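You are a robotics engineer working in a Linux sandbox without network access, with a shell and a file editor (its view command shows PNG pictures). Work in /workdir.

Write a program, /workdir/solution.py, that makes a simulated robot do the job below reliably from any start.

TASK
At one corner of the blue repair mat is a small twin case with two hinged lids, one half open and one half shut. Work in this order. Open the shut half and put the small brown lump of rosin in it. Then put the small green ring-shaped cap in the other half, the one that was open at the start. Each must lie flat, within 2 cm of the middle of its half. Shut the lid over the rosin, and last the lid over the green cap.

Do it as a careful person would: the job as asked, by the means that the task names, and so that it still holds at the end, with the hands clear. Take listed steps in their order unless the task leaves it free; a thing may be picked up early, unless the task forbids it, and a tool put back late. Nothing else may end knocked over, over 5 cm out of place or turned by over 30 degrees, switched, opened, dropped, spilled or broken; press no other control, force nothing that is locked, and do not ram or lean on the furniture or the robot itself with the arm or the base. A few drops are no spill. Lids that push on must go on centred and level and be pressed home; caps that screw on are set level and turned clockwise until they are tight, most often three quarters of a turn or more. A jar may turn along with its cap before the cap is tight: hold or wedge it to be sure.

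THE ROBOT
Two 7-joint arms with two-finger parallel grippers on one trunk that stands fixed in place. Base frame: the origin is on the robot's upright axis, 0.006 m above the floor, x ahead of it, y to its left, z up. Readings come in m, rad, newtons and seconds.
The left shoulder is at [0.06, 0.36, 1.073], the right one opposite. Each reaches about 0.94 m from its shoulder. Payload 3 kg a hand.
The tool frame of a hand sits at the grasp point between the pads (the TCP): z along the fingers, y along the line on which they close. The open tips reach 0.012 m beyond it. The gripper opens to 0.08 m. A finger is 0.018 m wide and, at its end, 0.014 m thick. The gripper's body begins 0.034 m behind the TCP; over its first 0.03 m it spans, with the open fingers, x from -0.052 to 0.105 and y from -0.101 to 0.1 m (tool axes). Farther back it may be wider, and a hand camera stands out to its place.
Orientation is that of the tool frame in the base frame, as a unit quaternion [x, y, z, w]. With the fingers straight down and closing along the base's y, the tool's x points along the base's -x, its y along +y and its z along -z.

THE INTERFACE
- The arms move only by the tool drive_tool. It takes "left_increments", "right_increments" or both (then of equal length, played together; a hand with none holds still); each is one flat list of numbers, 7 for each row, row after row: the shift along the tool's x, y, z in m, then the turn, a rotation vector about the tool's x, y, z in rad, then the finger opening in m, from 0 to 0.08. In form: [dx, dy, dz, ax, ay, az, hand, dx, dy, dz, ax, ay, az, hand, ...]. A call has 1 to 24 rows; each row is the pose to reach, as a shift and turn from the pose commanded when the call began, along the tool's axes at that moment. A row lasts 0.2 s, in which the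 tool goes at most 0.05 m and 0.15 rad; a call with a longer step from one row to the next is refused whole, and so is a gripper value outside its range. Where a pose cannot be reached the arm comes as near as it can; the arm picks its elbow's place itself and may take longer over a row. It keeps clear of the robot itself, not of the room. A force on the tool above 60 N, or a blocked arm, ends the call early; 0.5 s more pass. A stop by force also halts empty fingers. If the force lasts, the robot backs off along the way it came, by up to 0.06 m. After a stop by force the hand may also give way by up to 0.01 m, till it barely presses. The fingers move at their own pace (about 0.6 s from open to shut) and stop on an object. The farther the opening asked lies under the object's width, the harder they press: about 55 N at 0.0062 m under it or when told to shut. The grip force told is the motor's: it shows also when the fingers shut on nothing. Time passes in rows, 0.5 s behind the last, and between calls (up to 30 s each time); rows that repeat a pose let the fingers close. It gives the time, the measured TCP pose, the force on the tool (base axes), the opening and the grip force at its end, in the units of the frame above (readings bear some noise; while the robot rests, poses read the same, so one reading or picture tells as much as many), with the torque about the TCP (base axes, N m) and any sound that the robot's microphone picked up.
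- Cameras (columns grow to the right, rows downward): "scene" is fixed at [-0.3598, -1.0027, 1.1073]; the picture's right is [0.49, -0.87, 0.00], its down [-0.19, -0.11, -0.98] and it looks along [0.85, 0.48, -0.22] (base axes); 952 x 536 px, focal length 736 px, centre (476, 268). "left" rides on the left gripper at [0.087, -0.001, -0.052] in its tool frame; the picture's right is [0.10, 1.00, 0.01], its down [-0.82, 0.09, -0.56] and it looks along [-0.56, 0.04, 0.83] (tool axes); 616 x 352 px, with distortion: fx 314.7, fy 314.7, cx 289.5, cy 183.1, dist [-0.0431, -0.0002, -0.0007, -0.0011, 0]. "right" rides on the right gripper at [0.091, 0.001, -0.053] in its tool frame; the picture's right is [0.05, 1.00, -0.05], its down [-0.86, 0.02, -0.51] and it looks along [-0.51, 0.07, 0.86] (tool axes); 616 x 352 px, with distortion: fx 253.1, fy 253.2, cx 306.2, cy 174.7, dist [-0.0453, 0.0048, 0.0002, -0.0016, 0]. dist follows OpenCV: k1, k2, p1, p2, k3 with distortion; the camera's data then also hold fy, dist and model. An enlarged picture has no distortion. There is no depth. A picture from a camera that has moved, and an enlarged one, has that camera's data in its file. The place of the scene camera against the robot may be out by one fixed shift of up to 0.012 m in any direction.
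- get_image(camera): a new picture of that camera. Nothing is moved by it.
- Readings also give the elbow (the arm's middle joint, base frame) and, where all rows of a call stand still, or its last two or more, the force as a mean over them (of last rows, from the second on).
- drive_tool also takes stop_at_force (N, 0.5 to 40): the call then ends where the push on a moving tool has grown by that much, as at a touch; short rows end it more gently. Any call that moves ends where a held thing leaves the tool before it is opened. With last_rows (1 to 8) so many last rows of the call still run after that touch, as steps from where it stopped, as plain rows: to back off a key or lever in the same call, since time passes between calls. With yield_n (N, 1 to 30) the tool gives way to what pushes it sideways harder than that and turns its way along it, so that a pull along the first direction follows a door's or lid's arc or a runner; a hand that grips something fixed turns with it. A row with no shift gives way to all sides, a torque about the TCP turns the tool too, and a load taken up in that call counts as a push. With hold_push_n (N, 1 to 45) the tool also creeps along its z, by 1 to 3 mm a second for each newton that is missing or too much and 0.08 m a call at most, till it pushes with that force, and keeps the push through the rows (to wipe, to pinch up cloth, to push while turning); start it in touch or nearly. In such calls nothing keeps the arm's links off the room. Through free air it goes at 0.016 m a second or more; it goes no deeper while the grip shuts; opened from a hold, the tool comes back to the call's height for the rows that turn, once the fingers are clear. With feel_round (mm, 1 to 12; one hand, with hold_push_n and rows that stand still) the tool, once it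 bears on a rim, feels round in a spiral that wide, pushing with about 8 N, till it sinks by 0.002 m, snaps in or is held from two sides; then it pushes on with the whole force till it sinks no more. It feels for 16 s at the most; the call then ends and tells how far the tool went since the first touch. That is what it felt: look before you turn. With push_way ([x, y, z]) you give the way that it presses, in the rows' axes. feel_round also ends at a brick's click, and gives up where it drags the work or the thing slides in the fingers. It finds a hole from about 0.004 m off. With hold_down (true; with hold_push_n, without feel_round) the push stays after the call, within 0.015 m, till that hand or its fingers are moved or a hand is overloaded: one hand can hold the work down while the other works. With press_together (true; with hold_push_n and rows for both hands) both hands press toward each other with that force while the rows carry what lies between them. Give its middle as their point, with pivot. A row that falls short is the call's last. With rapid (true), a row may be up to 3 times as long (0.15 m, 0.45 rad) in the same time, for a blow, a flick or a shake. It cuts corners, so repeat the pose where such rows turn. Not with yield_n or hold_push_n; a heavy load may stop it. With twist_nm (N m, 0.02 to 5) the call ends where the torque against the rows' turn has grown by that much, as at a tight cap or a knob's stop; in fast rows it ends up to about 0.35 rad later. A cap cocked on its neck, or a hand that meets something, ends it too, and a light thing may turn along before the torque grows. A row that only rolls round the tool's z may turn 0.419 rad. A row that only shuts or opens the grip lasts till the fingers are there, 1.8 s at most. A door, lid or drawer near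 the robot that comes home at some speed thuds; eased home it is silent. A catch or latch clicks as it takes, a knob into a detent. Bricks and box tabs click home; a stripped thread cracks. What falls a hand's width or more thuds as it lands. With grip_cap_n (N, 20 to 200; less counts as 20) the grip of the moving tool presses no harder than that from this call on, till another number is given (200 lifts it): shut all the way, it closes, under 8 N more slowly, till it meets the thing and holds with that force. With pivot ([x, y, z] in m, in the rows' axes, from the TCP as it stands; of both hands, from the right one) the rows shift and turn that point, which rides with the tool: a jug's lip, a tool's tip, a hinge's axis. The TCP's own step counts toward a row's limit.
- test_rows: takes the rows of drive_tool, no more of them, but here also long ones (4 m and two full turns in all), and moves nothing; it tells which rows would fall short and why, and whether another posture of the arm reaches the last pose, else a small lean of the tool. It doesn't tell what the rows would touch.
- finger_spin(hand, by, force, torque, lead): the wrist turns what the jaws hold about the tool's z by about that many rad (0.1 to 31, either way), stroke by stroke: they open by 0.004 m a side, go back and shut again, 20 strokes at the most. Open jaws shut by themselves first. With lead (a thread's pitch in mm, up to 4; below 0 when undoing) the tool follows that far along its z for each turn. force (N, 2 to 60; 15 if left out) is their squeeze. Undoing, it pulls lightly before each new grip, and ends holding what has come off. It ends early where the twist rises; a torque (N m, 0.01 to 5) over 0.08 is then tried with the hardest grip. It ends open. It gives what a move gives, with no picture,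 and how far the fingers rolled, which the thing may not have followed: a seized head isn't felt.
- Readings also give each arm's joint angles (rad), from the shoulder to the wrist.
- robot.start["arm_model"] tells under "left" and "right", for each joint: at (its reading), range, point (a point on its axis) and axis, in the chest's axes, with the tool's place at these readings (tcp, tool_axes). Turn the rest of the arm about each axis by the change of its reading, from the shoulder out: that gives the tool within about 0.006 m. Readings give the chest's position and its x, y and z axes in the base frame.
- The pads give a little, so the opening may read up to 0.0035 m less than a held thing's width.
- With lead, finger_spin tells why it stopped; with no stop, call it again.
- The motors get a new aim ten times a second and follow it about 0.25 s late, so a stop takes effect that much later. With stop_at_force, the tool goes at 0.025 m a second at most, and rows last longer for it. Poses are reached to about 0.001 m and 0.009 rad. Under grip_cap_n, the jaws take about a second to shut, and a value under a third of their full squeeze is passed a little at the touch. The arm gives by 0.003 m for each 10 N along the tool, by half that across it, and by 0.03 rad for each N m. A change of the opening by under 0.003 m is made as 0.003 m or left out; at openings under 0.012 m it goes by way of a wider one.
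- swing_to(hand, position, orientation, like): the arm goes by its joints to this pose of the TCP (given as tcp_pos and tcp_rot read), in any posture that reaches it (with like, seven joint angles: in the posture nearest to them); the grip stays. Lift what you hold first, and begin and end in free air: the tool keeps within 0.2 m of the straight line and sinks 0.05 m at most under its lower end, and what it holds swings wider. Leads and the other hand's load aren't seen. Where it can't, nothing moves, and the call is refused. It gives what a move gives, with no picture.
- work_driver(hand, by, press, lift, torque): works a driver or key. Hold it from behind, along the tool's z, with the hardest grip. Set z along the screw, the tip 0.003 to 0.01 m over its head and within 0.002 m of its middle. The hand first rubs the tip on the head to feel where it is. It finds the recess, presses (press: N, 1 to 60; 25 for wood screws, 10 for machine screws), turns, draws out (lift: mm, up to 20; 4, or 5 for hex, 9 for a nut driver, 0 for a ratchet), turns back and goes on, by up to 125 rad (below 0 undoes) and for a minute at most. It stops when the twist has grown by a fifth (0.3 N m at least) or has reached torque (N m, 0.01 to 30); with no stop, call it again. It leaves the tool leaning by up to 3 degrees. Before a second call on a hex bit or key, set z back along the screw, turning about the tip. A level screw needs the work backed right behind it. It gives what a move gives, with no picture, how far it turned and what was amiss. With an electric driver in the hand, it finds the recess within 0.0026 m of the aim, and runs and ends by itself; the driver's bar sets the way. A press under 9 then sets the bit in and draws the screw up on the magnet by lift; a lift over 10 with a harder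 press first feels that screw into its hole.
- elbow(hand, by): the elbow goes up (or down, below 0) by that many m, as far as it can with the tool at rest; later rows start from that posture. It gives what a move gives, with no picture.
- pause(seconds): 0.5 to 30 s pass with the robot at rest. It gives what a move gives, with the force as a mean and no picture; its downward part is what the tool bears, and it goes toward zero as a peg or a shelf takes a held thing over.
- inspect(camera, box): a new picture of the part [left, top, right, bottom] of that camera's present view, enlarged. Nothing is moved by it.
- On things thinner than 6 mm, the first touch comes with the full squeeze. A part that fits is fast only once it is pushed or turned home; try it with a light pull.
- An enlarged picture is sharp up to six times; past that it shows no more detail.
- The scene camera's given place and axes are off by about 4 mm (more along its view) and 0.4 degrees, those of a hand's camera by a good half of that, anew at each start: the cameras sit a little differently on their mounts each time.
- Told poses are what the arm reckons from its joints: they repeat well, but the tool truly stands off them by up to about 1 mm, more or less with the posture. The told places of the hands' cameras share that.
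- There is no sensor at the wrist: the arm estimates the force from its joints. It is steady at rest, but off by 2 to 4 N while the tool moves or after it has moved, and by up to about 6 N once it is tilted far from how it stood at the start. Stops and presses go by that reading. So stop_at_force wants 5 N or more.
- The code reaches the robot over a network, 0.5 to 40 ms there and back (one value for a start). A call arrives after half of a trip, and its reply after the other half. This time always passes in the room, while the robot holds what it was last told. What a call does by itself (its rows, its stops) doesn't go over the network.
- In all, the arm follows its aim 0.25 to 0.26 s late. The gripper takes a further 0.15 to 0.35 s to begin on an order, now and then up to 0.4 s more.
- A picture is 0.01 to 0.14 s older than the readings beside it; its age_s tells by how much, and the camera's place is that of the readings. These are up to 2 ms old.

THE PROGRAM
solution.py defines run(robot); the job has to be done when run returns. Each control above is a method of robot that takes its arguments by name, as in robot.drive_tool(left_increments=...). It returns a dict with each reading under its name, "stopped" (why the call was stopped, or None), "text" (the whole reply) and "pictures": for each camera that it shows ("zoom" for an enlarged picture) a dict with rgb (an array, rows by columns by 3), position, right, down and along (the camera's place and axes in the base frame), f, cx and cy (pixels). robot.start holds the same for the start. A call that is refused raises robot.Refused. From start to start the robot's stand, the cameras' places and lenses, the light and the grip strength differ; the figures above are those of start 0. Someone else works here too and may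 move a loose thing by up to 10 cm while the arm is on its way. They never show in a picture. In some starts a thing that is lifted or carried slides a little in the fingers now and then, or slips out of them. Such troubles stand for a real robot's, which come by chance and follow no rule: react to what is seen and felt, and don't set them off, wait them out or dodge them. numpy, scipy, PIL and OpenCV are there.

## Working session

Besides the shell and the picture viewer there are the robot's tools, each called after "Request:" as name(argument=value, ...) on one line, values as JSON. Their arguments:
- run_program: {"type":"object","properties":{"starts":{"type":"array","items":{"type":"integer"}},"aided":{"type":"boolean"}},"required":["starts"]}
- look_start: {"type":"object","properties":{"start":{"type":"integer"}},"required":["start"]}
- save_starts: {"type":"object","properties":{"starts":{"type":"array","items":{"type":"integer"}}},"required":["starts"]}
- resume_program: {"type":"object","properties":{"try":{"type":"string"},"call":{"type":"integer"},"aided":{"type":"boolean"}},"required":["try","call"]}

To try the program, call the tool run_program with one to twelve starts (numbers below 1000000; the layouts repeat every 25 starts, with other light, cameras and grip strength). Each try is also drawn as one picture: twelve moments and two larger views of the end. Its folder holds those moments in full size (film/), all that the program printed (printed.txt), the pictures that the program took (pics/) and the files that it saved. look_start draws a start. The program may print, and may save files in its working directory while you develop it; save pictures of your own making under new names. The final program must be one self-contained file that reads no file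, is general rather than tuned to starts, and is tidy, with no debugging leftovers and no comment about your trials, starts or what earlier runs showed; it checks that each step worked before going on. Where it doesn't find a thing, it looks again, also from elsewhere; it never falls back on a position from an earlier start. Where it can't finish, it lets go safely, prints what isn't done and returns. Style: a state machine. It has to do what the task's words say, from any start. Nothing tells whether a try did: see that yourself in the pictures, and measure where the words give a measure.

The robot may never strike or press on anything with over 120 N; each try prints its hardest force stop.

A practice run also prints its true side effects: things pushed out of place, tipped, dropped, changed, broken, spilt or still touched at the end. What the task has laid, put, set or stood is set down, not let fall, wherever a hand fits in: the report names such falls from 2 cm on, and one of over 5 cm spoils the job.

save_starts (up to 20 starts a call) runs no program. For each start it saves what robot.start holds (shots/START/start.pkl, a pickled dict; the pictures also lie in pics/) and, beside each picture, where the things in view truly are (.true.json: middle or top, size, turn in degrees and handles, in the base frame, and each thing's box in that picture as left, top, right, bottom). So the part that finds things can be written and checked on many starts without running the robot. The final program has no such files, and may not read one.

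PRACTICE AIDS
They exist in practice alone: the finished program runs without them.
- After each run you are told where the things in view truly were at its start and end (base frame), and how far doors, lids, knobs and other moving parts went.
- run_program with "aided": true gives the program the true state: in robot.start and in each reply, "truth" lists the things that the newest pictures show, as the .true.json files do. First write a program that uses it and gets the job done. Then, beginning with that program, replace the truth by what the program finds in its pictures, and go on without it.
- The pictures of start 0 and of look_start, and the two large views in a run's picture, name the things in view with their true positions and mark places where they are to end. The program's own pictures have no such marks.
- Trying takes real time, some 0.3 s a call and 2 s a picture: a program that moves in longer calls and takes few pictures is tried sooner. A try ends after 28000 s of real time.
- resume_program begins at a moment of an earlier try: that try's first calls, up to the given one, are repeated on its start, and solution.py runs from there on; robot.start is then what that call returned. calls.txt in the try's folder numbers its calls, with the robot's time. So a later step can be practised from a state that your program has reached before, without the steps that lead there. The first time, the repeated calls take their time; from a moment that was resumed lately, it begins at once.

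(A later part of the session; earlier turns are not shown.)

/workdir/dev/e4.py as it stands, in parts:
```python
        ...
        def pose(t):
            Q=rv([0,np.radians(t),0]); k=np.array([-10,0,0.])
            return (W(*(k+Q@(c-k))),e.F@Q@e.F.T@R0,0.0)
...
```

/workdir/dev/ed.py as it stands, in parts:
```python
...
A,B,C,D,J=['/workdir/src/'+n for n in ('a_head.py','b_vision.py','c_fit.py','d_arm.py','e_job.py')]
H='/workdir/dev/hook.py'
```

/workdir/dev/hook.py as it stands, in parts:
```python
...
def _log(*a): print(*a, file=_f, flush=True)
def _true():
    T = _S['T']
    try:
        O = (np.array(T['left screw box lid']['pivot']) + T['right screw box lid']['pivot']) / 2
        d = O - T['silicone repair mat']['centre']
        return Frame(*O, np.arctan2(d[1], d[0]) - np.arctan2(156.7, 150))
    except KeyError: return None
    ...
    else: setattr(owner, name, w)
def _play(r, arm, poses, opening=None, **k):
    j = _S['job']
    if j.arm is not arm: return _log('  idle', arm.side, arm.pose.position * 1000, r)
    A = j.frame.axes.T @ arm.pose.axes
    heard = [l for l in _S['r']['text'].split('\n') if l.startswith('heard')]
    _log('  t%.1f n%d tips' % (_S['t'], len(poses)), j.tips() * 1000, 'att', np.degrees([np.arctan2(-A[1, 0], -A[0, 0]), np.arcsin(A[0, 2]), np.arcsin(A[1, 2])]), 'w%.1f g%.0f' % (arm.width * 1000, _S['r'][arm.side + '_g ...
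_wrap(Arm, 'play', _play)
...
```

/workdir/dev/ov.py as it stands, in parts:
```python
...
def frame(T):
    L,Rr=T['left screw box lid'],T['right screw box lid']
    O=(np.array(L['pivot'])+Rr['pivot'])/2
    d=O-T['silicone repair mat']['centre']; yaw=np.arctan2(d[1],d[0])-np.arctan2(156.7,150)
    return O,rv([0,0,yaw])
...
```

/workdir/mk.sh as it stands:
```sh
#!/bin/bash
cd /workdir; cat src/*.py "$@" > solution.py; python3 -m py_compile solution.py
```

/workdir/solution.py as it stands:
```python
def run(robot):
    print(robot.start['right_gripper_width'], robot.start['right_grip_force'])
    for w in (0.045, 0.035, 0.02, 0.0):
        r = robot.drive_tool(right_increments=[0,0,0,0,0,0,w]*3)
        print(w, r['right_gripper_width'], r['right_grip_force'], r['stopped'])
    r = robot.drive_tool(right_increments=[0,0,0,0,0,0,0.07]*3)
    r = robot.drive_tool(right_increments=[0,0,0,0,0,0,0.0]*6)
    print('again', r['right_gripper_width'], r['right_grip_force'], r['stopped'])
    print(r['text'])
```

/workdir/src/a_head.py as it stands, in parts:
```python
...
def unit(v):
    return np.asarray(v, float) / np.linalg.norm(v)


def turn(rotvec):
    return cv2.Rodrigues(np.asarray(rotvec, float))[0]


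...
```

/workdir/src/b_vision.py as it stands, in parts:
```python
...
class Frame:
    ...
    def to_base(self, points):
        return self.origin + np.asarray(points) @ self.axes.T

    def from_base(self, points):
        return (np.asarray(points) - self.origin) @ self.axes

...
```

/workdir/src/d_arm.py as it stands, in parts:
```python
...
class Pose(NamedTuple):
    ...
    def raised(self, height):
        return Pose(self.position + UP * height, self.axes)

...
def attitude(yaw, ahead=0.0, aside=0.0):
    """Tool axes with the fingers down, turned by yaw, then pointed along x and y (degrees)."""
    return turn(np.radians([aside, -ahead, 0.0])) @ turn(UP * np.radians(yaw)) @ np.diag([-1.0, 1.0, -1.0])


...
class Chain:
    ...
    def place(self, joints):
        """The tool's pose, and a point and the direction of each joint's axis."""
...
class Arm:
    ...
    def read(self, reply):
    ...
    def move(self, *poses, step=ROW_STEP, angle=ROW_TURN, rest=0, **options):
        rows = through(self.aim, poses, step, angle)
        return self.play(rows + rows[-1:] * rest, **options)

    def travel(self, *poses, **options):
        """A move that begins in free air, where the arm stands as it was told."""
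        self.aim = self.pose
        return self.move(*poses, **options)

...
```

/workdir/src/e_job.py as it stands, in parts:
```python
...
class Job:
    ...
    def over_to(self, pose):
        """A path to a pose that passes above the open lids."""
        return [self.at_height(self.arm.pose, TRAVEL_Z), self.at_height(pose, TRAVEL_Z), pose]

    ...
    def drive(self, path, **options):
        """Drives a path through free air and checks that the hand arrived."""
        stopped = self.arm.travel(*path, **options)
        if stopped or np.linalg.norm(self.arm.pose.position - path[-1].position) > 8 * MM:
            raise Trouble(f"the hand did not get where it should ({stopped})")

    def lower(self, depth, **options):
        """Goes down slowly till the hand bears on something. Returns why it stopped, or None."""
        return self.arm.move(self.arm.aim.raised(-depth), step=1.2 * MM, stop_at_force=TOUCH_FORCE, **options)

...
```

View /workdir/m1.png

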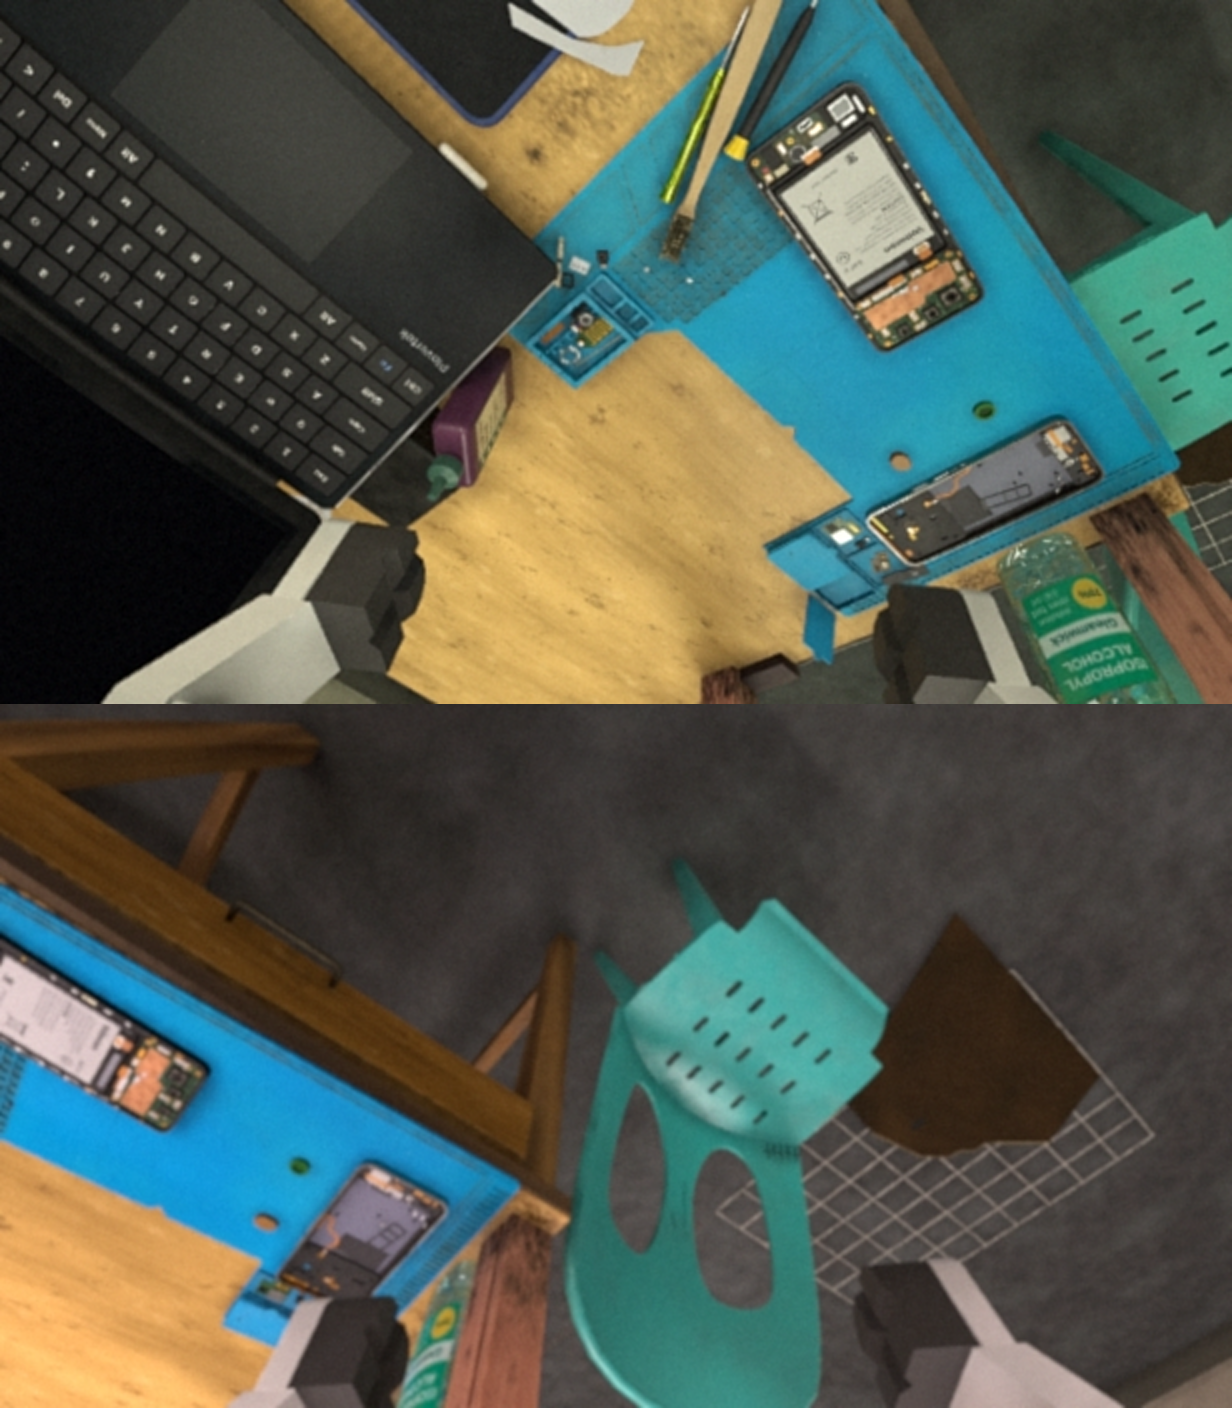

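View /workdir/runs/016_start14/film.png

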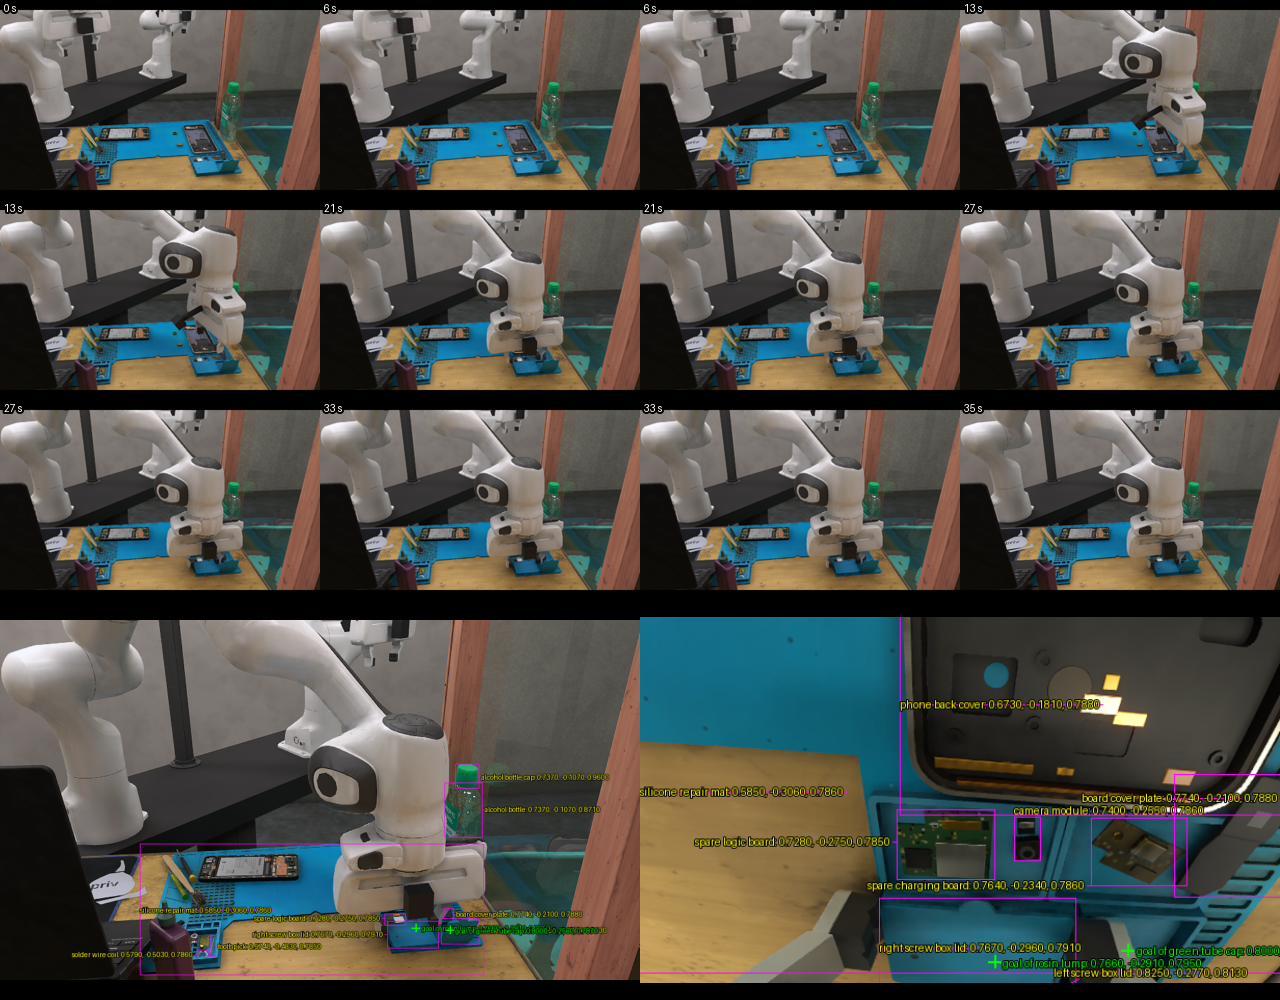

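```bash
cd /workdir && for r in 005 006 007; do echo == $r; awk '/^def run/{p=1} p' runs/${r}_start1/solution.py | cut -c1-170 | head -40; done
```

```text
== 005
def run(robot):
    e=Exp(robot,'right'); a=e.a; W=e.W; R0=down(e.yaw)
    a.line(W(-39,-27,150),R0,g=0.072)
    a.line(W(-39,-27,20),g=0.072,hold=2)
    a.line(W(-39,-27,6),step=0.001,stop_at_force=6)
    z=e.loc()[2]; print(z)
    for dz,x,turn in ((1.2,-39,1),(1.2,-47,0)):
        a.line(W(x,-27,z+6)); a.line(W(x,-27,z+dz),hold=2)
        a.line(a.cp,g=0.0,grip_cap_n=20); e.snap('grip')
        c=np.array([x,-27,z+dz])
        def pose(t):
            Q=rv([0,np.radians(t),0])
            if turn: return (W(*(Q@c)),e.F@Q@e.F.T@R0,0.0)
            k=np.array([-42,0,0.]); return (W(*(c-k+Q@k)),R0,0.0)
        for t in (3,6,9,12):
            a.rows([pose(t-2),pose(t-1),pose(t),pose(t),pose(t)]); e.snap('arc%d'%t,zoom=t in (6,12))
        a.rows([pose(t) for t in range(11,-1,-1)])
        a.line(a.cp,g=0.072,hold=3); e.snap('rel',zoom=False)
    a.line(a.cp+[0,0,0.05])
== 006
def run(robot):
    e=Exp(robot,'right'); a=e.a; W=e.W; R0=down(e.yaw); R1=down(e.yaw+np.pi/2)
    a.line(W(-39,-27,150),R0,g=0.072)
    a.line(W(-39,-27,20),g=0.072,hold=2)
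    a.line(W(-39,-27,6),step=0.001,stop_at_force=6)
    z=e.loc()[2]; print(z)
    for dz,x,turn,cap in ((0.7,-37,1,20),(0.7,-37,1,60)):
        a.line(W(x,-27,z+6)); a.line(W(x,-27,z+dz),hold=2)
        a.line(a.cp,g=0.0,grip_cap_n=cap); e.snap('grip',at=(-40,-58,0),half=0.03)
        c=np.array([x,-27,z+dz])
        def pose(t):
            Q=rv([0,np.radians(t),0]); k=np.array([-10,0,0.])
            return (W(*(k+Q@(c-k))),e.F@Q@e.F.T@R0,0.0)
        for t in (2,4,6,8):
            r=a.rows([pose(t-1.5),pose(t-1),pose(t-.5),pose(t),pose(t),pose(t)]); e.snap('arc%d'%t,zoom=t in (8,)); print(np.array(r['right_ft_torque'])@e.F)
            if r['stopped']: break
        if not r['stopped']: a.rows([pose(t) for t in range(7,-1,-1)])
        a.line(a.cp,R0,g=0.072,hold=3); e.snap('rel',zoom=False)
    a.line(W(-39,-27,80))
    a.line(W(0,20,80),R1,g=0.06)
    a.line(W(-8,20,40)); e.snap('behind')
    for x in (-16,-20,-24,-28,-32,-36,-42,-50,-58):
        a.line(W(x,20,40),step=0.002,hold=3); e.snap('x%d'%x,zoom=x in(-32,-58))
    a.line(W(-58,20,70)); a.line(W(-45,25,70),g=0.0,hold=3)
    for z in (36,30,24,20,17,16,15,14,13,12,11,10):
        a.line(W(-45,25,z),step=0.002,hold=3); e.snap('z%d'%z,zoom=z in (20,10))
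    a.line(a.cp+[0,0,0.05]); e.snap('end')
== 007
def run(robot):
    e=Exp(robot,'right'); a=e.a; W=e.W; R0=down(e.yaw); R1=down(e.yaw+np.pi/2)
    a.line(W(-40,25,22),R1,g=0.0)
    for z in (14,10,8,6,4,2,0,-2,-4,-6,-8):
        a.line(W(-40,25,z),step=0.002,hold=3); T=e.snap('z%d'%z,zoom=False)
        if a.f[2]>48: break
    a.line(a.cp+[0,0,0.06]); e.snap('end')
```

```bash
cd /workdir && cut -c1-200 runs/005_start1/out.txt | tail -42
```

```text
STOP stopped in row 13 (right hand): the force on the tool changed by as mu
11.699999999999932
== grip tcp [-39.2 -27.   12.6] f [-0.3  0.8  0.3] 0.0611 18.9 [(-0.0, [0, -27, 0]), (110.0, [0, 27, 0])] []
STOP stopped in row 4 (right hand): the held thing left the tool; the comma
== arc3 tcp [-37.9 -27.6  14.8] f [0.2 0.3 1.5] 0.0571 0.0 [(-0.0, [0, -28, 0]), (110.0, [0, 27, 0])] []
== arc6 tcp [-37.3 -27.2  16.9] f [-0.5  0.1  0.3] 0.0252 0.1 [(-0.0, [0, -28, 0]), (110.0, [0, 27, 0])] []
== arc9 tcp [-36.8 -26.6  18.9] f [ 0.4 -0.3 -0.4] 0.0 25.2 [(-0.0, [0, -28, 0]), (110.0, [0, 27, 0])] []
== arc12 tcp [-35.6 -26.8  20.5] f [0.  0.4 0.4] 0.0 25.2 [(-0.0, [0, -28, 0]), (110.0, [0, 27, 0])] []
== rel tcp [-39.2 -26.7  13.1] f [ 0.1 -0.4  0.7] 0.0718 0.1 [(-0.0, [0, -28, 0]), (110.0, [0, 27, 0])] []
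== grip tcp [-47.4 -27.3  13. ] f [-0.4  0.1  0.5] 0.0611 19.2 [(-0.0, [0, -28, 0]), (110.0, [0, 27, 0])] []
STOP stopped in row 3 (right hand): the held thing left the tool; the comma
== arc3 tcp [-46.6 -27.5  14.9] f [-0.1  0.1 -0.3] 0.0571 0.1 [(-0.0, [0, -28, 0]), (110.0, [0, 27, 0])] []
== arc6 tcp [-46.8 -27.   17.4] f [-0.1 -0.8  0.2] 0.0252 0.0 [(-0.0, [0, -28, 0]), (110.0, [0, 27, 0])] []
== arc9 tcp [-47.  -27.1  19.5] f [-0.2  1.1  0.1] 0.0 25.1 [(-0.0, [0, -28, 0]), (110.0, [0, 27, 0])] []
== arc12 tcp [-46.6 -26.9  22. ] f [-0.2 -0.3  0. ] 0.0 25.6 [(-0.0, [0, -28, 0]), (110.0, [0, 27, 0])] []
== rel tcp [-47.1 -26.7  13. ] f [0.4 0.2 1.9] 0.072 0.0 [(-0.0, [0, -28, 0]), (110.0, [0, 27, 0])] []
```

```bash
cd /workdir && cut -c1-150 runs/007_start1/out.txt | head -14; echo; cut -c1-150 runs/006_start1/out.txt | head -24; echo;  cut -c1-150 runs/006_start1/out.txt | tail -14; echo; cut -c1-170 runs/008_start1/out.txt | head -40
```

```text
== z14 tcp [-39.5  24.5  16.8] f [-2.5 -1.2  6.6] 0.0 36.9 [(-0.0, [0, -27, 0]), (4.1, [0, 27, 0])] []
== z10 tcp [-39.5  24.5  16.3] f [-4.4 -3.4 11.8] 0.0 36.3 [(-0.0, [0, -27, 0]), (3.6, [0, 28, 0])] []
== z8 tcp [-39.6  24.4  16.2] f [-6.  -4.6 15.4] 0.0 36.1 [(-0.0, [0, -27, 0]), (3.2, [0, 28, 0])] []
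== z6 tcp [-39.6  24.5  15.9] f [-7.5 -5.8 18.9] 0.0 36.2 [(-0.0, [0, -27, 0]), (2.9, [0, 28, 0])] []
== z4 tcp [-39.3  24.5  13.8] f [-8.4 -5.7 19. ] 0.0 36.9 [(-0.0, [0, -27, 0]), (-0.0, [0, 28, 0])] ['heard: click']
== z2 tcp [-39.3  24.5  13.8] f [-9.  -6.3 20.8] 0.0 36.6 [(-0.0, [0, -27, 0]), (-0.0, [0, 28, 0])] []
== z0 tcp [-39.3  24.5  13.8] f [-10.7  -7.5  24.4] 0.0 36.4 [(-0.0, [0, -27, 0]), (-0.0, [0, 28, 0])] []
== z-2 tcp [-39.2  24.6  13.8] f [-12.2  -8.5  28. ] 0.0 36.1 [(-0.0, [0, -27, 0]), (-0.0, [0, 28, 0])] []
== z-4 tcp [-39.1  24.6  13.7] f [-13.8 -10.   31.5] 0.0 36.2 [(-0.0, [0, -27, 0]), (-0.0, [1, 28, 0])] []
== z-6 tcp [-39.1  24.7  13.7] f [-15.3 -11.1  35.1] 0.0 37.1 [(-0.0, [0, -27, 0]), (-0.0, [1, 28, 0])] []
== z-8 tcp [-39.   24.6  13.7] f [-16.9 -12.4  38.6] 0.0 36.8 [(-0.0, [0, -27, 0]), (-0.0, [1, 28, 0])] []
== end tcp [-39.9  24.9  51.4] f [ 0.  -0.8 -0.2] 0.0 36.6 [(-0.0, [0, -27, 0]), (-0.0, [1, 28, 0])] []

STOP stopped in row 13 (right hand): the force on the tool changed by as mu
11.699999999999932
== grip tcp [-36.6 -27.1  12. ] f [-2.  -1.7  2.2] 0.0611 19.0 [(0.0, [0, -27, 0]), (110.0, [0, 27, 0])] []
== arc2 tcp [-35.7 -27.2  12.5] f [ 0.3  0.2 -0.2] 0.0611 19.7 [(0.0, [0, -27, 1]), (110.0, [0, 27, 1])] []
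[-0.1443 -0.0357  0.23  ]
== arc4 tcp [-35.4 -27.2  13.4] f [-0.6 -0.1 -1.2] 0.0611 19.5 [(0.1, [0, -28, 2]), (110.0, [0, 27, 2])] []
[ 0.0008 -0.191  -0.22  ]
== arc6 tcp [-34.9 -27.1  14.2] f [-0.6 -0.3 -3.8] 0.0611 19.2 [(0.1, [1, -28, 2]), (110.0, [0, 27, 3])] []
[ 0.0774 -0.2289 -0.1   ]
== arc8 tcp [-34.7 -26.4  15.7] f [ 1.9  1.8 -2.2] 0.0611 19.7 [(0.1, [0, -27, 4]), (110.0, [0, 28, 4])] []
[-0.169   0.1176 -0.09  ]
STOP stopped in row 8 (right hand): the held thing left the tool; the comma
== rel tcp [-36.4 -27.1  13. ] f [-0.   0.8  1.3] 0.0722 0.2 [(-0.0, [0, -27, 0]), (110.0, [0, 28, 0])] []
== grip tcp [-37.1 -26.8  11.6] f [-0.9 -1.1  0.5] 0.0607 49.2 [(0.1, [0, -27, 0]), (110.0, [0, 27, 0])] []
== arc2 tcp [-36.7 -26.7  11.8] f [-3.  -1.7  0.9] 0.0607 48.5 [(0.1, [0, -27, 0]), (110.0, [0, 27, 0])] []
[ 0.2771 -0.5406  0.03  ]
== arc4 tcp [-36.5 -26.8  12.1] f [-2.3 -0.9 -2.3] 0.0607 49.3 [(0.2, [0, -27, 0]), (110.0, [0, 27, 0])] []
[-0.0015 -0.5124 -0.07  ]
== arc6 tcp [-36.  -26.7  12.6] f [ 0.8 -0.3 -3.7] 0.0607 49.3 [(0.3, [1, -27, 1]), (110.0, [0, 27, 1])] []
[-0.0971 -0.5631 -0.03  ]
== arc8 tcp [-35.4 -26.5  13.5] f [ 0.4 -0.6 -4.2] 0.0607 49.4 [(0.5, [1, -27, 1]), (110.0, [0, 28, 1])] []
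[-0.0135 -0.5313 -0.01  ]
== rel tcp [-37.  -26.8  11.6] f [-0.6 -0.3  0.7] 0.0716 0.0 [(-0.0, [0, -27, 0]), (110.0, [0, 27, 0])] []
== behind tcp [-7.4 19.8 40.2] f [-0.2  0.4  1.6] 0.0596 0.0 [(-0.0, [0, -27, 0]), (110.0, [0, 27, 0])] []

== x-58 tcp [-58.3  20.1  38.6] f [ 1.6 -0.2 -0.3] 0.0596 0.1 [(-0.0, [0, -27, 0]), (39.9, [0, 27, 0])] []
== z36 tcp [-45.5  25.3  35. ] f [-0.1 -0.3  1.9] 0.0 36.5 [(-0.0, [0, -27, 0]), (22.9, [0, 27, 0])] []
== z30 tcp [-45.3  25.2  28.9] f [-1.2  0.2  1.6] 0.0 37.0 [(-0.0, [0, -27, 0]), (18.6, [0, 27, 0])] []
== z24 tcp [-45.   25.5  23. ] f [-0.1  0.5  0.9] 0.0 36.8 [(-0.0, [0, -27, 0]), (11.4, [0, 27, 0])] []
== z20 tcp [-45.2  25.2  18.7] f [-1.   0.7  1.4] 0.0 35.7 [(-0.0, [0, -27, 0]), (5.8, [0, 27, 0])] []
== z17 tcp [-45.2  25.4  17.3] f [-1.5 -1.   4.3] 0.0 36.2 [(-0.0, [0, -27, 0]), (4.3, [0, 27, 0])] []
== z16 tcp [-45.2  25.4  17.2] f [-2.  -1.4  5.4] 0.0 36.0 [(-0.0, [0, -27, 0]), (4.2, [0, 27, 0])] []
== z15 tcp [-45.2  25.4  17. ] f [-2.6 -2.   7.1] 0.0 36.6 [(-0.0, [0, -27, 0]), (4.0, [0, 27, 0])] []
== z14 tcp [-45.2  25.4  16.8] f [-3.1 -2.3  9.3] 0.0 36.7 [(-0.0, [0, -27, 0]), (3.8, [0, 27, 0])] []
== z13 tcp [-45.3  25.3  16.6] f [-3.9 -2.9 11.6] 0.0 36.3 [(-0.0, [0, -27, 0]), (3.7, [0, 27, 0])] []
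== z12 tcp [-45.3  25.4  16.4] f [-5.2 -3.4 13.4] 0.0 36.8 [(-0.0, [1, -27, 0]), (3.5, [0, 27, 0])] []
== z11 tcp [-45.3  25.4  16.2] f [-6.1 -3.6 15.2] 0.0 36.7 [(-0.0, [1, -27, 0]), (3.3, [0, 27, 0])] []
== z10 tcp [-45.3  25.4  16.1] f [-6.7 -4.2 16.7] 0.0 36.5 [(-0.0, [1, -27, 0]), (3.1, [0, 27, 0])] []
== end tcp [-45.6  25.3  58.4] f [0.5 0.8 0.3] 0.0 36.0 [(-0.0, [1, -27, 0]), (4.7, [0, 27, 0])] []

STOP stopped in row 11 (right hand): the force on the tool changed by as mu
== touch tcp [-37.2 -28.4   9.7] f [-0.3 -0.2  2.2] 0.068 0.1 [(-0.0, [0, -27, 0]), (110.0, [0, 27, 0])] []
      tq [-0.06  0.07 -0.02] rot [ 3.4 -0.1  0.1]
== grip tcp [-37.1 -27.9   9.8] f [0.6 2.9 2.6] 0.0609 49.0 [(0.0, [0, -27, 0]), (110.0, [0, 27, 0])] []
      tq [-0.25  0.03 -0.18] rot [ 3.6 -0.1  0.1]
== roll1 tcp [-37.1 -27.9   9.8] f [2.2 4.2 2.7] 0.0609 49.0 [(0.0, [0, -27, 0]), (110.0, [0, 27, 0])] []
      tq [-0.63  0.3  -0.02] rot [ 3.6 -0.1  0.1]
== roll2 tcp [-37.4 -28.4   9.8] f [3.8 5.2 1.8] 0.0609 49.0 [(0.1, [0, -28, 1]), (110.0, [-1, 27, 1])] []
      tq [-1.38  0.78 -0.04] rot [ 3.7 -0.1  0.2]
== roll3 tcp [-37.7 -28.5  10. ] f [0.4 3.2 1.4] 0.0609 49.0 [(0.2, [0, -28, 1]), (110.0, [-1, 26, 1])] []
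      tq [-1.57 -0.04  0.15] rot [3.8 0.  0.2]
== roll4 tcp [-37.6 -28.7  11.8] f [3.  3.8 1.7] 0.0609 49.1 [(0.3, [0, -28, 2]), (110.0, [-1, 26, 3])] []
      tq [-1.84  0.06  0.05] rot [ 4.1 -0.1  0.2]
== roll5 tcp [-37.6 -28.7  12.3] f [0.4 4.  2.3] 0.0609 48.9 [(0.5, [0, -28, 3]), (110.0, [-1, 26, 3])] []
      tq [-2.36  0.06  0.09] rot [ 4.4 -0.1  0.2]
== roll6 tcp [-36.6 -30.5  12.1] f [-0.5 -0.6  2.4] 0.0615 48.7 [(6.9, [0, -29, 0]), (110.0, [0, 25, 0])] []
      tq [-0.83  0.16 -0.13] rot [ 8.3  0.  -0.1]
== done tcp [-36.6 -30.5  12.1] f [-0.5 -0.6  2.4] 0.0615 48.7 [(6.9, [0, -29, 0]), (110.0, [0, 25, 0])] []
== rel tcp [-37.  -29.5  10.8] f [-0.7  0.3  0.7] 0.0725 0.0 [(7.0, [0, -29, 0]), (110.0, [0, 25, 0])] []
== up tcp [-37.6 -30.1  60.9] f [-0.  -0.1  0.5] 0.0725 0.0 [(7.0, [0, -29, 0]), (110.0, [0, 25, 0])] []
```

```bash
cd /workdir && python3 - <<'E'
import re
s=open('dev/hook.py').read()
s=s.replace("'q4 %.2f' % arm.joints[3],","'q4 %.2f' % arm.joints[3], 'lid', _S['T'].get('right screw box lid', {}).get('now'), _shift(j),")
s=s.replace("def _play(","def _shift(j):\n    t = _true()\n    if t is None: return ''\n    t0 = _S.setdefault('t0', t)\n    return '(%d %d %d)' % tuple(np.rint(t0.from_base(t.origin) * 1000))\ndef _play(",1)
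s=s.replace("    heard = [","    _S['rec'].append(('play', tuple(arm.aim), tuple(arm.pose), arm.joints, arm.force, arm.torque, arm.chain.place(arm.joints)[1:], j.frame.__dict__))\n    heard = [",1)
open('dev/hook.py','w').write(s)
E
cat > dev/x1.py <<'E'

def pry_catch(self):
    arm = self.arm
    self.frame = F = _true()
    opening = 58 * MM
    toe, heel = np.array([-8.5 * MM, -opening / 2, 11.5 * MM]), np.array([8.5 * MM, opening / 2 + 4 * MM, 11.5 * MM])
    axes = attitude(90, -2.5, 22)
    above = Pose(F.to_base(mm(-44, -60, 12) - axes @ toe), F.axes @ axes)
    self.drive(self.over_to(above), opening=opening, rest=2)
    def show():
        _log('      toe', F.from_base(arm.pose.position + arm.pose.axes @ toe) * 1000, 'heel', F.from_base(arm.pose.position + arm.pose.axes @ heel) * 1000)
    arm.travel(above.raised(-8 * MM), step=2 * MM)
    zero = np.append(arm.force, arm.torque)
    self.lower(12 * MM); show()
    C = np.array([0.15e-3, 0.15e-3, 0.3e-3, 0.012, 0.012, 0.012])
    plan = [(15, 0, 0), (30, 0, 0), (38, 5, 0), (40, 10, 0), (40, 15, 0), (40, 20, 0), (40, 25, 0), (40, 25, 0), (40, 25, 0)] + [(40, 25, L) for L in range(5, 46, 4)]
    for D, H, L in plan:
        fa, fb = F.axes @ [0, -H, -L], F.axes @ [0, H * 0.55, D + L]
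        want = np.append(fa + fb, np.cross(arm.pose.axes @ toe, fa) + np.cross(arm.pose.axes @ heel, fb))
        step = -0.7 * C * (want + zero - np.append(arm.force, arm.torque))
        _log('   want', (D, H, L), want[:3] @ F.axes, want[3:] @ F.axes)
        if arm.move(Pose(arm.aim.position + step[:3], turn(step[3:]) @ arm.aim.axes), step=2 * MM): break
        show()
        t = F.from_base(arm.pose.position + arm.pose.axes @ toe)
        if t[2] > 4.5 * MM or t[1] > -52 * MM: break
    arm.move(arm.pose, step=3 * MM)
    arm.travel(arm.pose.raised(0.02))
Job.pry_catch = pry_catch
E
./mk.sh dev/hook.py dev/x1.py
```

```text
(no output)
```

Request:
run_program(starts=[5], aided=true)

```text
start 5: the program ran to its end; ended at 46 s after 32 calls; force stops 0; side effects: none; picture: runs/017_start5/film.png
truly, at the start (base frame, m): right screw box lid middle [0.82, -0.237, 0.783], turned to -0.0 degrees (shut 0.0, open 110.0); rosin lump middle [0.698, -0.193, 0.779], turned -133.0 degrees; silicone repair mat middle [0.639, -0.249, 0.778], turned -132.0 degrees; green tube cap middle [0.643, -0.151, 0.777], turned -122.0 degrees; left screw box lid middle [0.879, -0.218, 0.804], turned to 110.0 degrees (shut 0.0, open 110.0); alcohol bottle cap middle [0.784, -0.046, 0.952], turned -43.0 degrees; laptop lid middle [0.608, -0.72, 0.997], turned to 122.0 degrees (shut 0.0, open 130.0); alcohol bottle middle [0.784, -0.046, 0.862], turned -43.0 degrees; nozzle cap middle [0.66, -0.502, 0.889], turned 179.0 degrees; laptop's Fn key middle [0.611, -0.548, 0.846], slid to -0.0 (shut 0.0, open 0.002); laptop's Home key middle [0.597, -0.563, 0.846], slid to -0.0 (shut 0.0, open 0.002); laptop's Shift key middle [0.63, -0.556, 0.854], slid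 to -0.0 (shut 0.0, open 0.002); laptop's Z key middle [0.606, -0.581, 0.854], slid to -0.0 (shut 0.0, open 0.002); laptop's Ctrl key middle [0.626, -0.532, 0.846], slid to -0.0 (shut 0.0, open 0.002); laptop's Alt key middle [0.582, -0.579, 0.846], slid to -0.0 (shut 0.0, open 0.002); laptop's A key middle [0.628, -0.587, 0.862], slid to -0.0 (shut 0.0, open 0.002)
truly, at the end (base frame, m): right screw box lid middle [0.82, -0.237, 0.783], turned to -0.0 degrees (shut 0.0, open 110.0); rosin lump middle [0.698, -0.193, 0.779], turned -133.0 degrees; silicone repair mat middle [0.639, -0.249, 0.778], turned -132.0 degrees; green tube cap middle [0.643, -0.151, 0.777], turned -122.0 degrees; left screw box lid middle [0.879, -0.218, 0.804], turned to 110.0 degrees (shut 0.0, open 110.0); spare logic board middle [0.781, -0.216, 0.777], turned -130.0 degrees; camera module middle [0.793, -0.196, 0.777], turned 57.0 degrees; spare charging board middle [0.816, -0.174, 0.777], turned -155.0 degrees; phone back cover middle [0.724, -0.123, 0.779], turned -132.0 degrees; board cover plate middle [0.827, -0.15, 0.779], turned -139.0 degrees; SIM tray middle [0.724, -0.102, 0.778], turned -144.0 degrees; left desk drawer middle [0.645, -0.299, 0.675], slid to 0.0 (shut 0.0, open 0.31); alcohol bottle middle [0.784, -0.046, 0.862], turned -43.0 degrees; opened phone middle [0.521, -0.264, 0.781], turned -136.0 degrees; toothpick middle [0.631, -0.427, 0.776], turned -47.0 degrees; alcohol bottle cap middle [0.784, -0.046, 0.952], turned -43.0 degrees
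truly, parts that move: right screw box lid turns from 0 (shut) to 110 (open) degrees: -0 at the start, -0 to 0.1 on the way, -0 at the end; left screw box lid turns from 0 (shut) to 110 (open) degrees: 110 at the start, 110 to 110 on the way, 110 at the end; laptop lid turns from 0 (shut) to 130 (open) degrees: 122 at the start, 122 to 122 on the way, 122 at the end; laptop's Fn key slides from 0 (shut) to 2 (open) mm: -0 at the start, -0 to -0 on the way, -0 at the end; laptop's Home key slides from 0 (shut) to 2 (open) mm: -0 at the start, -0 to -0 on the way, -0 at the end; laptop's Shift key slides from 0 (shut) to 2 (open) mm: -0 at the start, -0 to -0 on the way, -0 at the end; laptop's Z key slides from 0 (shut) to 2 (open) mm: -0 at the start, -0 to -0 on the way, -0 at the end; laptop's Ctrl key slides from 0 (shut) to 2 (open) mm: -0 at the start, -0 to -0 on the way, -0 at the end
Not done: open the shut half; put the rosin in; put the green cap in; shut the wide half; shut the narrow half
```

```bash
cd /workdir && awk '/  fit/{p=1} p' runs/017_start5/out.txt | cut -c1-190 | sed 's/tips \[[^]]*\]//'
```

```text
  fit (array([ 1.5, -0.2, -2.4]), -0.3) mount [ 2.7  3.   2.1 11.3 -4.1  0.5] res [0.3 0.3 0.4]
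  t24.8 n18  att [89.6 -2.6 22.1] w58.1 g0 F [-0.  -0.8  1.3] M [0.2 0.1 0. ] q4 1.77 lid -0.0 (0 0 0) 
  t26.1 n4  att [89.6 -2.6 22.1] w58.1 g0 F [-0.8 -1.2  0.7] M [ 0.3  0.  -0.1] q4 1.76 lid -0.0 (0 0 0) 
  t28.6 n11  att [89.6 -2.5 22. ] w58.1 g0 F [ 0.9 -2.4  0.8] M [0.4 0.1 0.1] q4 1.76 lid -0.0 (0 0 0) row 10 (right): touch as
      toe [-43.9 -60.3  -2.3] heel [-105.9  -76.7   -6. ]
   want (15, 0, 0) [ 0.  0. 15.] [-0.1  0.5  0. ]
  t29.6 n2  att [89.6 -2.5 22.1] w58.1 g0 F [-0.4 -3.9  6.2] M [0.3 0.2 0.1] q4 1.76 lid -0.0 (0 0 0) 
      toe [-43.9 -60.3  -2.3] heel [-105.9  -76.7   -6.1]
   want (30, 0, 0) [ 0.  0. 30.] [-0.1  1.   0. ]
  t30.7 n3  att [89.9 -2.4 22.3] w58.5 g1 F [-2.1 -4.3 15.4] M [0.3 0.6 0. ] q4 1.76 lid -0.0 (0 0 0) 
      toe [-43.6 -60.2  -2.2] heel [-105.6  -76.8   -6.3]
   want (38, 5, 0) [ 0.  -2.2 38. ] [-0.2  1.3 -0.2]
  t31.8 n3  att [90.1 -2.3 22.3] w58.8 g2 F [-3.3 -4.9 23.4] M [ 0.2  0.9 -0.1] q4 1.76 lid -0.0 (0 0 0) 
      toe [-43.6 -60.   -2. ] heel [-105.5  -76.7   -6.3]
   want (40, 10, 0) [ 0.  -4.5 40. ] [-0.2  1.3 -0.5]
  t32.7 n2  att [90.1 -2.4 22.4] w58.8 g3 F [-4.9 -7.3 31.6] M [ 0.2  1.  -0.1] q4 1.75 lid -0.0 (0 0 0) 
      toe [-43.5 -60.   -2.2] heel [-105.4  -76.7   -6.3]
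   want (40, 15, 0) [ 0.  -6.8 40. ] [-0.2  1.3 -0.7]
  t33.5 n1  att [90.7 -2.7 22.7] w59.2 g3 F [-5.7 -8.2 35.5] M [0.1 1.1 0. ] q4 1.75 lid -0.0 (0 0 0) 
      toe [-43.7 -59.2  -2. ] heel [-105.4  -76.7   -6.2]
   want (40, 20, 0) [ 0. -9. 40.] [-0.2  1.3 -0.9]
  t34.2 n1  att [91.4 -2.9 22.6] w58.8 g3 F [-3.2 -7.7 36.4] M [ 0.2  1.3 -0. ] q4 1.75 lid -0.0 (0 0 0) 
      toe [-44.  -58.6  -2. ] heel [-105.5  -76.8   -6.2]
   want (40, 25, 0) [  0.  -11.2  40. ] [-0.2  1.3 -1.2]
  t34.9 n1  att [91.5 -3.  22.5] w58.8 g2 F [-3.5 -9.  38.6] M [ 0.2  1.3 -0.3] q4 1.75 lid -0.0 (0 0 0) 
      toe [-44.  -58.4  -2.2] heel [-105.5  -76.7   -6.3]
   want (40, 25, 0) [  0.  -11.2  40. ] [-0.2  1.3 -1.2]
  t35.6 n1  att [91.5 -2.8 22.4] w58.8 g3 F [ -4.4 -11.4  39.1] M [ 0.2  1.4 -0.6] q4 1.75 lid -0.0 (0 0 0) 
      toe [-43.9 -58.4  -2. ] heel [-105.4  -76.7   -6.3]
   want (40, 25, 0) [  0.  -11.2  40. ] [-0.2  1.3 -1.2]
  t36.4 n1  att [91.5 -3.1 22.9] w58.8 g2 F [ -4.6 -10.9  40.9] M [ 0.1  1.2 -0.6] q4 1.75 lid -0.0 (0 0 0) 
      toe [-44.  -58.4  -2.1] heel [-105.5  -76.7   -6.3]
   want (40, 25, 5) [  0.  -11.2  40. ] [-0.3  1.6 -1.2]
  t37.1 n1  att [91.7 -2.9 22.8] w58.8 g2 F [ -4.3 -11.2  40.4] M [ 0.1  1.4 -0.9] q4 1.75 lid -0.0 (0 0 0) 
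      toe [-44.1 -58.3  -1.9] heel [-105.6  -76.7   -6.3]
   want (40, 25, 9) [  0.  -11.2  40. ] [-0.4  1.9 -1.2]
  t37.8 n1  att [91.7 -2.7 22.9] w58.8 g2 F [ -4.5 -11.1  40.5] M [ 0.1  1.4 -0.9] q4 1.75 lid -0.0 (0 0 0) 
      toe [-44.1 -58.3  -1.7] heel [-105.5  -76.7   -6.3]
   want (40, 25, 13) [  0.  -11.2  40. ] [-0.5  2.1 -1.2]
  t38.5 n1  att [92.  -2.1 23. ] w58.5 g2 F [-3.  -9.6 40.4] M [ 0.1  1.4 -0.7] q4 1.76 lid 0.0 (0 0 0) 
      toe [-44.3 -58.2  -1.1] heel [-105.7  -76.5   -6.4]
   want (40, 25, 17) [  0.  -11.2  40. ] [-0.5  2.4 -1.2]
  t39.2 n1  att [92.2 -2.  23.3] w58.5 g1 F [ -2.7 -11.7  41.5] M [ 0.   1.5 -1.1] q4 1.76 lid 0.0 (0 0 0) 
      toe [-44.4 -58.1  -0.8] heel [-105.7  -76.6   -6.4]
   want (40, 25, 21) [  0.  -11.2  40. ] [-0.6  2.6 -1.2]
  t40.0 n1  att [92.6 -1.6 23.2] w58.5 g1 F [ -2.2 -10.7  40.2] M [-0.   1.5 -0.8] q4 1.76 lid 0.1 (0 0 0) 
      toe [-44.5 -57.8  -0.4] heel [-105.8  -76.5   -6.5]
   want (40, 25, 25) [  0.  -11.2  40. ] [-0.7  2.8 -1.2]
  t40.7 n1  att [92.8 -1.7 23.4] w58.1 g0 F [-3.1 -9.6 40.9] M [-0.1  1.8 -1. ] q4 1.77 lid 0.1 (0 0 0) 
      toe [-44.7 -57.7  -0.2] heel [-105.8  -76.6   -6.4]
   want (40, 25, 29) [  0.  -11.2  40. ] [-0.7  3.1 -1.2]
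  t41.4 n1  att [93.1 -0.8 23.9] w58.1 g1 F [ -3.6 -11.6  43.4] M [ 0.1  1.4 -1.2] q4 1.78 lid -0.0 (0 0 0) 
      toe [-44.9 -58.1   1. ] heel [-106.   -76.8   -6.3]
   want (40, 25, 33) [  0.  -11.2  40. ] [-0.8  3.3 -1.2]
  t42.1 n1  att [95.3 -0.  24. ] w58.1 g0 F [ -2.1 -10.9  43.4] M [ 0.   1.2 -0.3] q4 1.78 lid -0.0 (0 0 0) 
      toe [-45.3 -56.5   2.7] heel [-105.6  -76.8   -6.3]
   want (40, 25, 37) [  0.  -11.2  40. ] [-0.9  3.5 -1.1]
  t42.9 n1  att [97.2  0.5 24.4] w58.1 g0 F [-1.1 -9.6 43.2] M [-0.3  1.4  0.1] q4 1.79 lid -0.0 (0 0 0) 
      toe [-46.1 -55.    4.2] heel [-105.7  -76.6   -6.2]
   want (40, 25, 41) [  0.  -11.2  40. ] [-1.1  3.7 -1.1]
  t43.6 n1  att [98.1  0.9 24.2] w58.1 g0 F [-0.3 -9.3 41.8] M [-0.1  1.5  0.2] q4 1.79 lid -0.0 (0 0 0) 
      toe [-46.5 -54.2   4.6] heel [-105.8  -76.5   -6.4]
  t45.7 n8  att [97.9  0.6 24.1] w57.7 g0 F [-0.  -2.1  2. ] M [ 0.4  0.1 -0.1] q4 1.80 lid -0.0 (0 0 0) 
  t46.4 n1  att [97.8  0.8 24.1] w58.1 g0 F [ 0.  -1.8 -0.2] M [ 0.3  0.  -0.1] q4 1.82 lid -0.0 (0 0 0) 
END ['open the shut half', 'put the rosin in', 'put the green cap in', 'shut the wide half', 'shut the narrow half'] {'find the blue mat': 1, 'make out the case': 1}
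```

```bash
cd /workdir && cat > dev/x1.py <<'E'

def pry_catch(self):
    arm = self.arm
    self.frame = F = _true()
    opening = 56 * MM
    toe, heel = np.array([-8.5 * MM, -opening / 2, 11.5 * MM]), np.array([8.5 * MM, opening / 2 + 4 * MM, 11.5 * MM])
    axes = turn(UP * np.radians(-7)) @ attitude(90, -3.5, 25)
    above = Pose(F.to_base(mm(-41, -59.5, 12) - axes @ toe), F.axes @ axes)
    self.drive(self.over_to(above), opening=opening, rest=2)
    def at(p): return F.from_base(arm.pose.position + arm.pose.axes @ p)
    arm.travel(above.raised(-8 * MM), step=2 * MM)
    zero = np.append(arm.force, arm.torque)
    self.lower(12 * MM)
    C = np.array([0.12e-3, 0.12e-3, 0.25e-3, 0.014, 0.014, 0.014])
    plan = [(20, 0, 0), (35, 5, 0), (42, 10, 0), (44, 20, 0), (44, 28, 0), (44, 28, 0), (44, 28, 0)] + [(44, 28 + 0.55 * L, L) for L in range(5, 56, 3)]
    for D, H, L in plan:
        a, b = arm.pose.axes @ toe, arm.pose.axes @ heel
        fa, fb = F.axes @ [0, -H, -L], F.axes @ [0, H * 0.55, D + L]
        want = np.append(fa + fb, np.cross(a, fa) + np.cross(b, fb))
        step = -C * (want + zero - np.append(arm.force, arm.torque))
        u = unit(a - b)
        step[3:] += u * (0.5 * (np.radians(25) - np.arcsin(-arm.pose.axes[2, 0])) - step[3:] @ u)
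        if arm.move(Pose(arm.aim.position + step[:3], turn(step[3:]) @ arm.aim.axes), step=2 * MM): break
        w = np.append(arm.force, arm.torque) - zero
        got = np.cross(w[3:] - np.cross(b, w[:3]), a - b) / ((a - b) @ (a - b)) @ F.axes
        _log('      want', (round(H), L), 'got', -got[1:], 'toe', at(toe) * 1000, 'heel', at(heel) * 1000)
        if at(toe)[2] > 3 * MM or at(toe)[1] > -52 * MM: break
    arm.move(arm.pose, step=3 * MM)
    arm.travel(Pose(arm.pose.position + F.axes @ mm(0, -8, 2), arm.pose.axes), step=3 * MM)
    arm.travel(arm.pose.raised(0.02))
Job.pry_catch = pry_catch
E
cat > xl <<'E'
#!/bin/bash
for d in "$@"; do echo == $d; awk '/  fit/{p=1} p' $d/out.txt | sed -e 's/ n[0-9]* tips \[[^]]*\]//' -e 's/q4 [0-9.]* //' | awk '/^      want/{sub(/^ +/,""); print prev, $0; prev=""; next} {if(prev!="")print prev; prev=$0} END{print prev}' | tr -s ' ' | cut -c1-200; done
E
chmod +x xl; ./mk.sh dev/hook.py dev/x1.py
```

```text
(no output)
```

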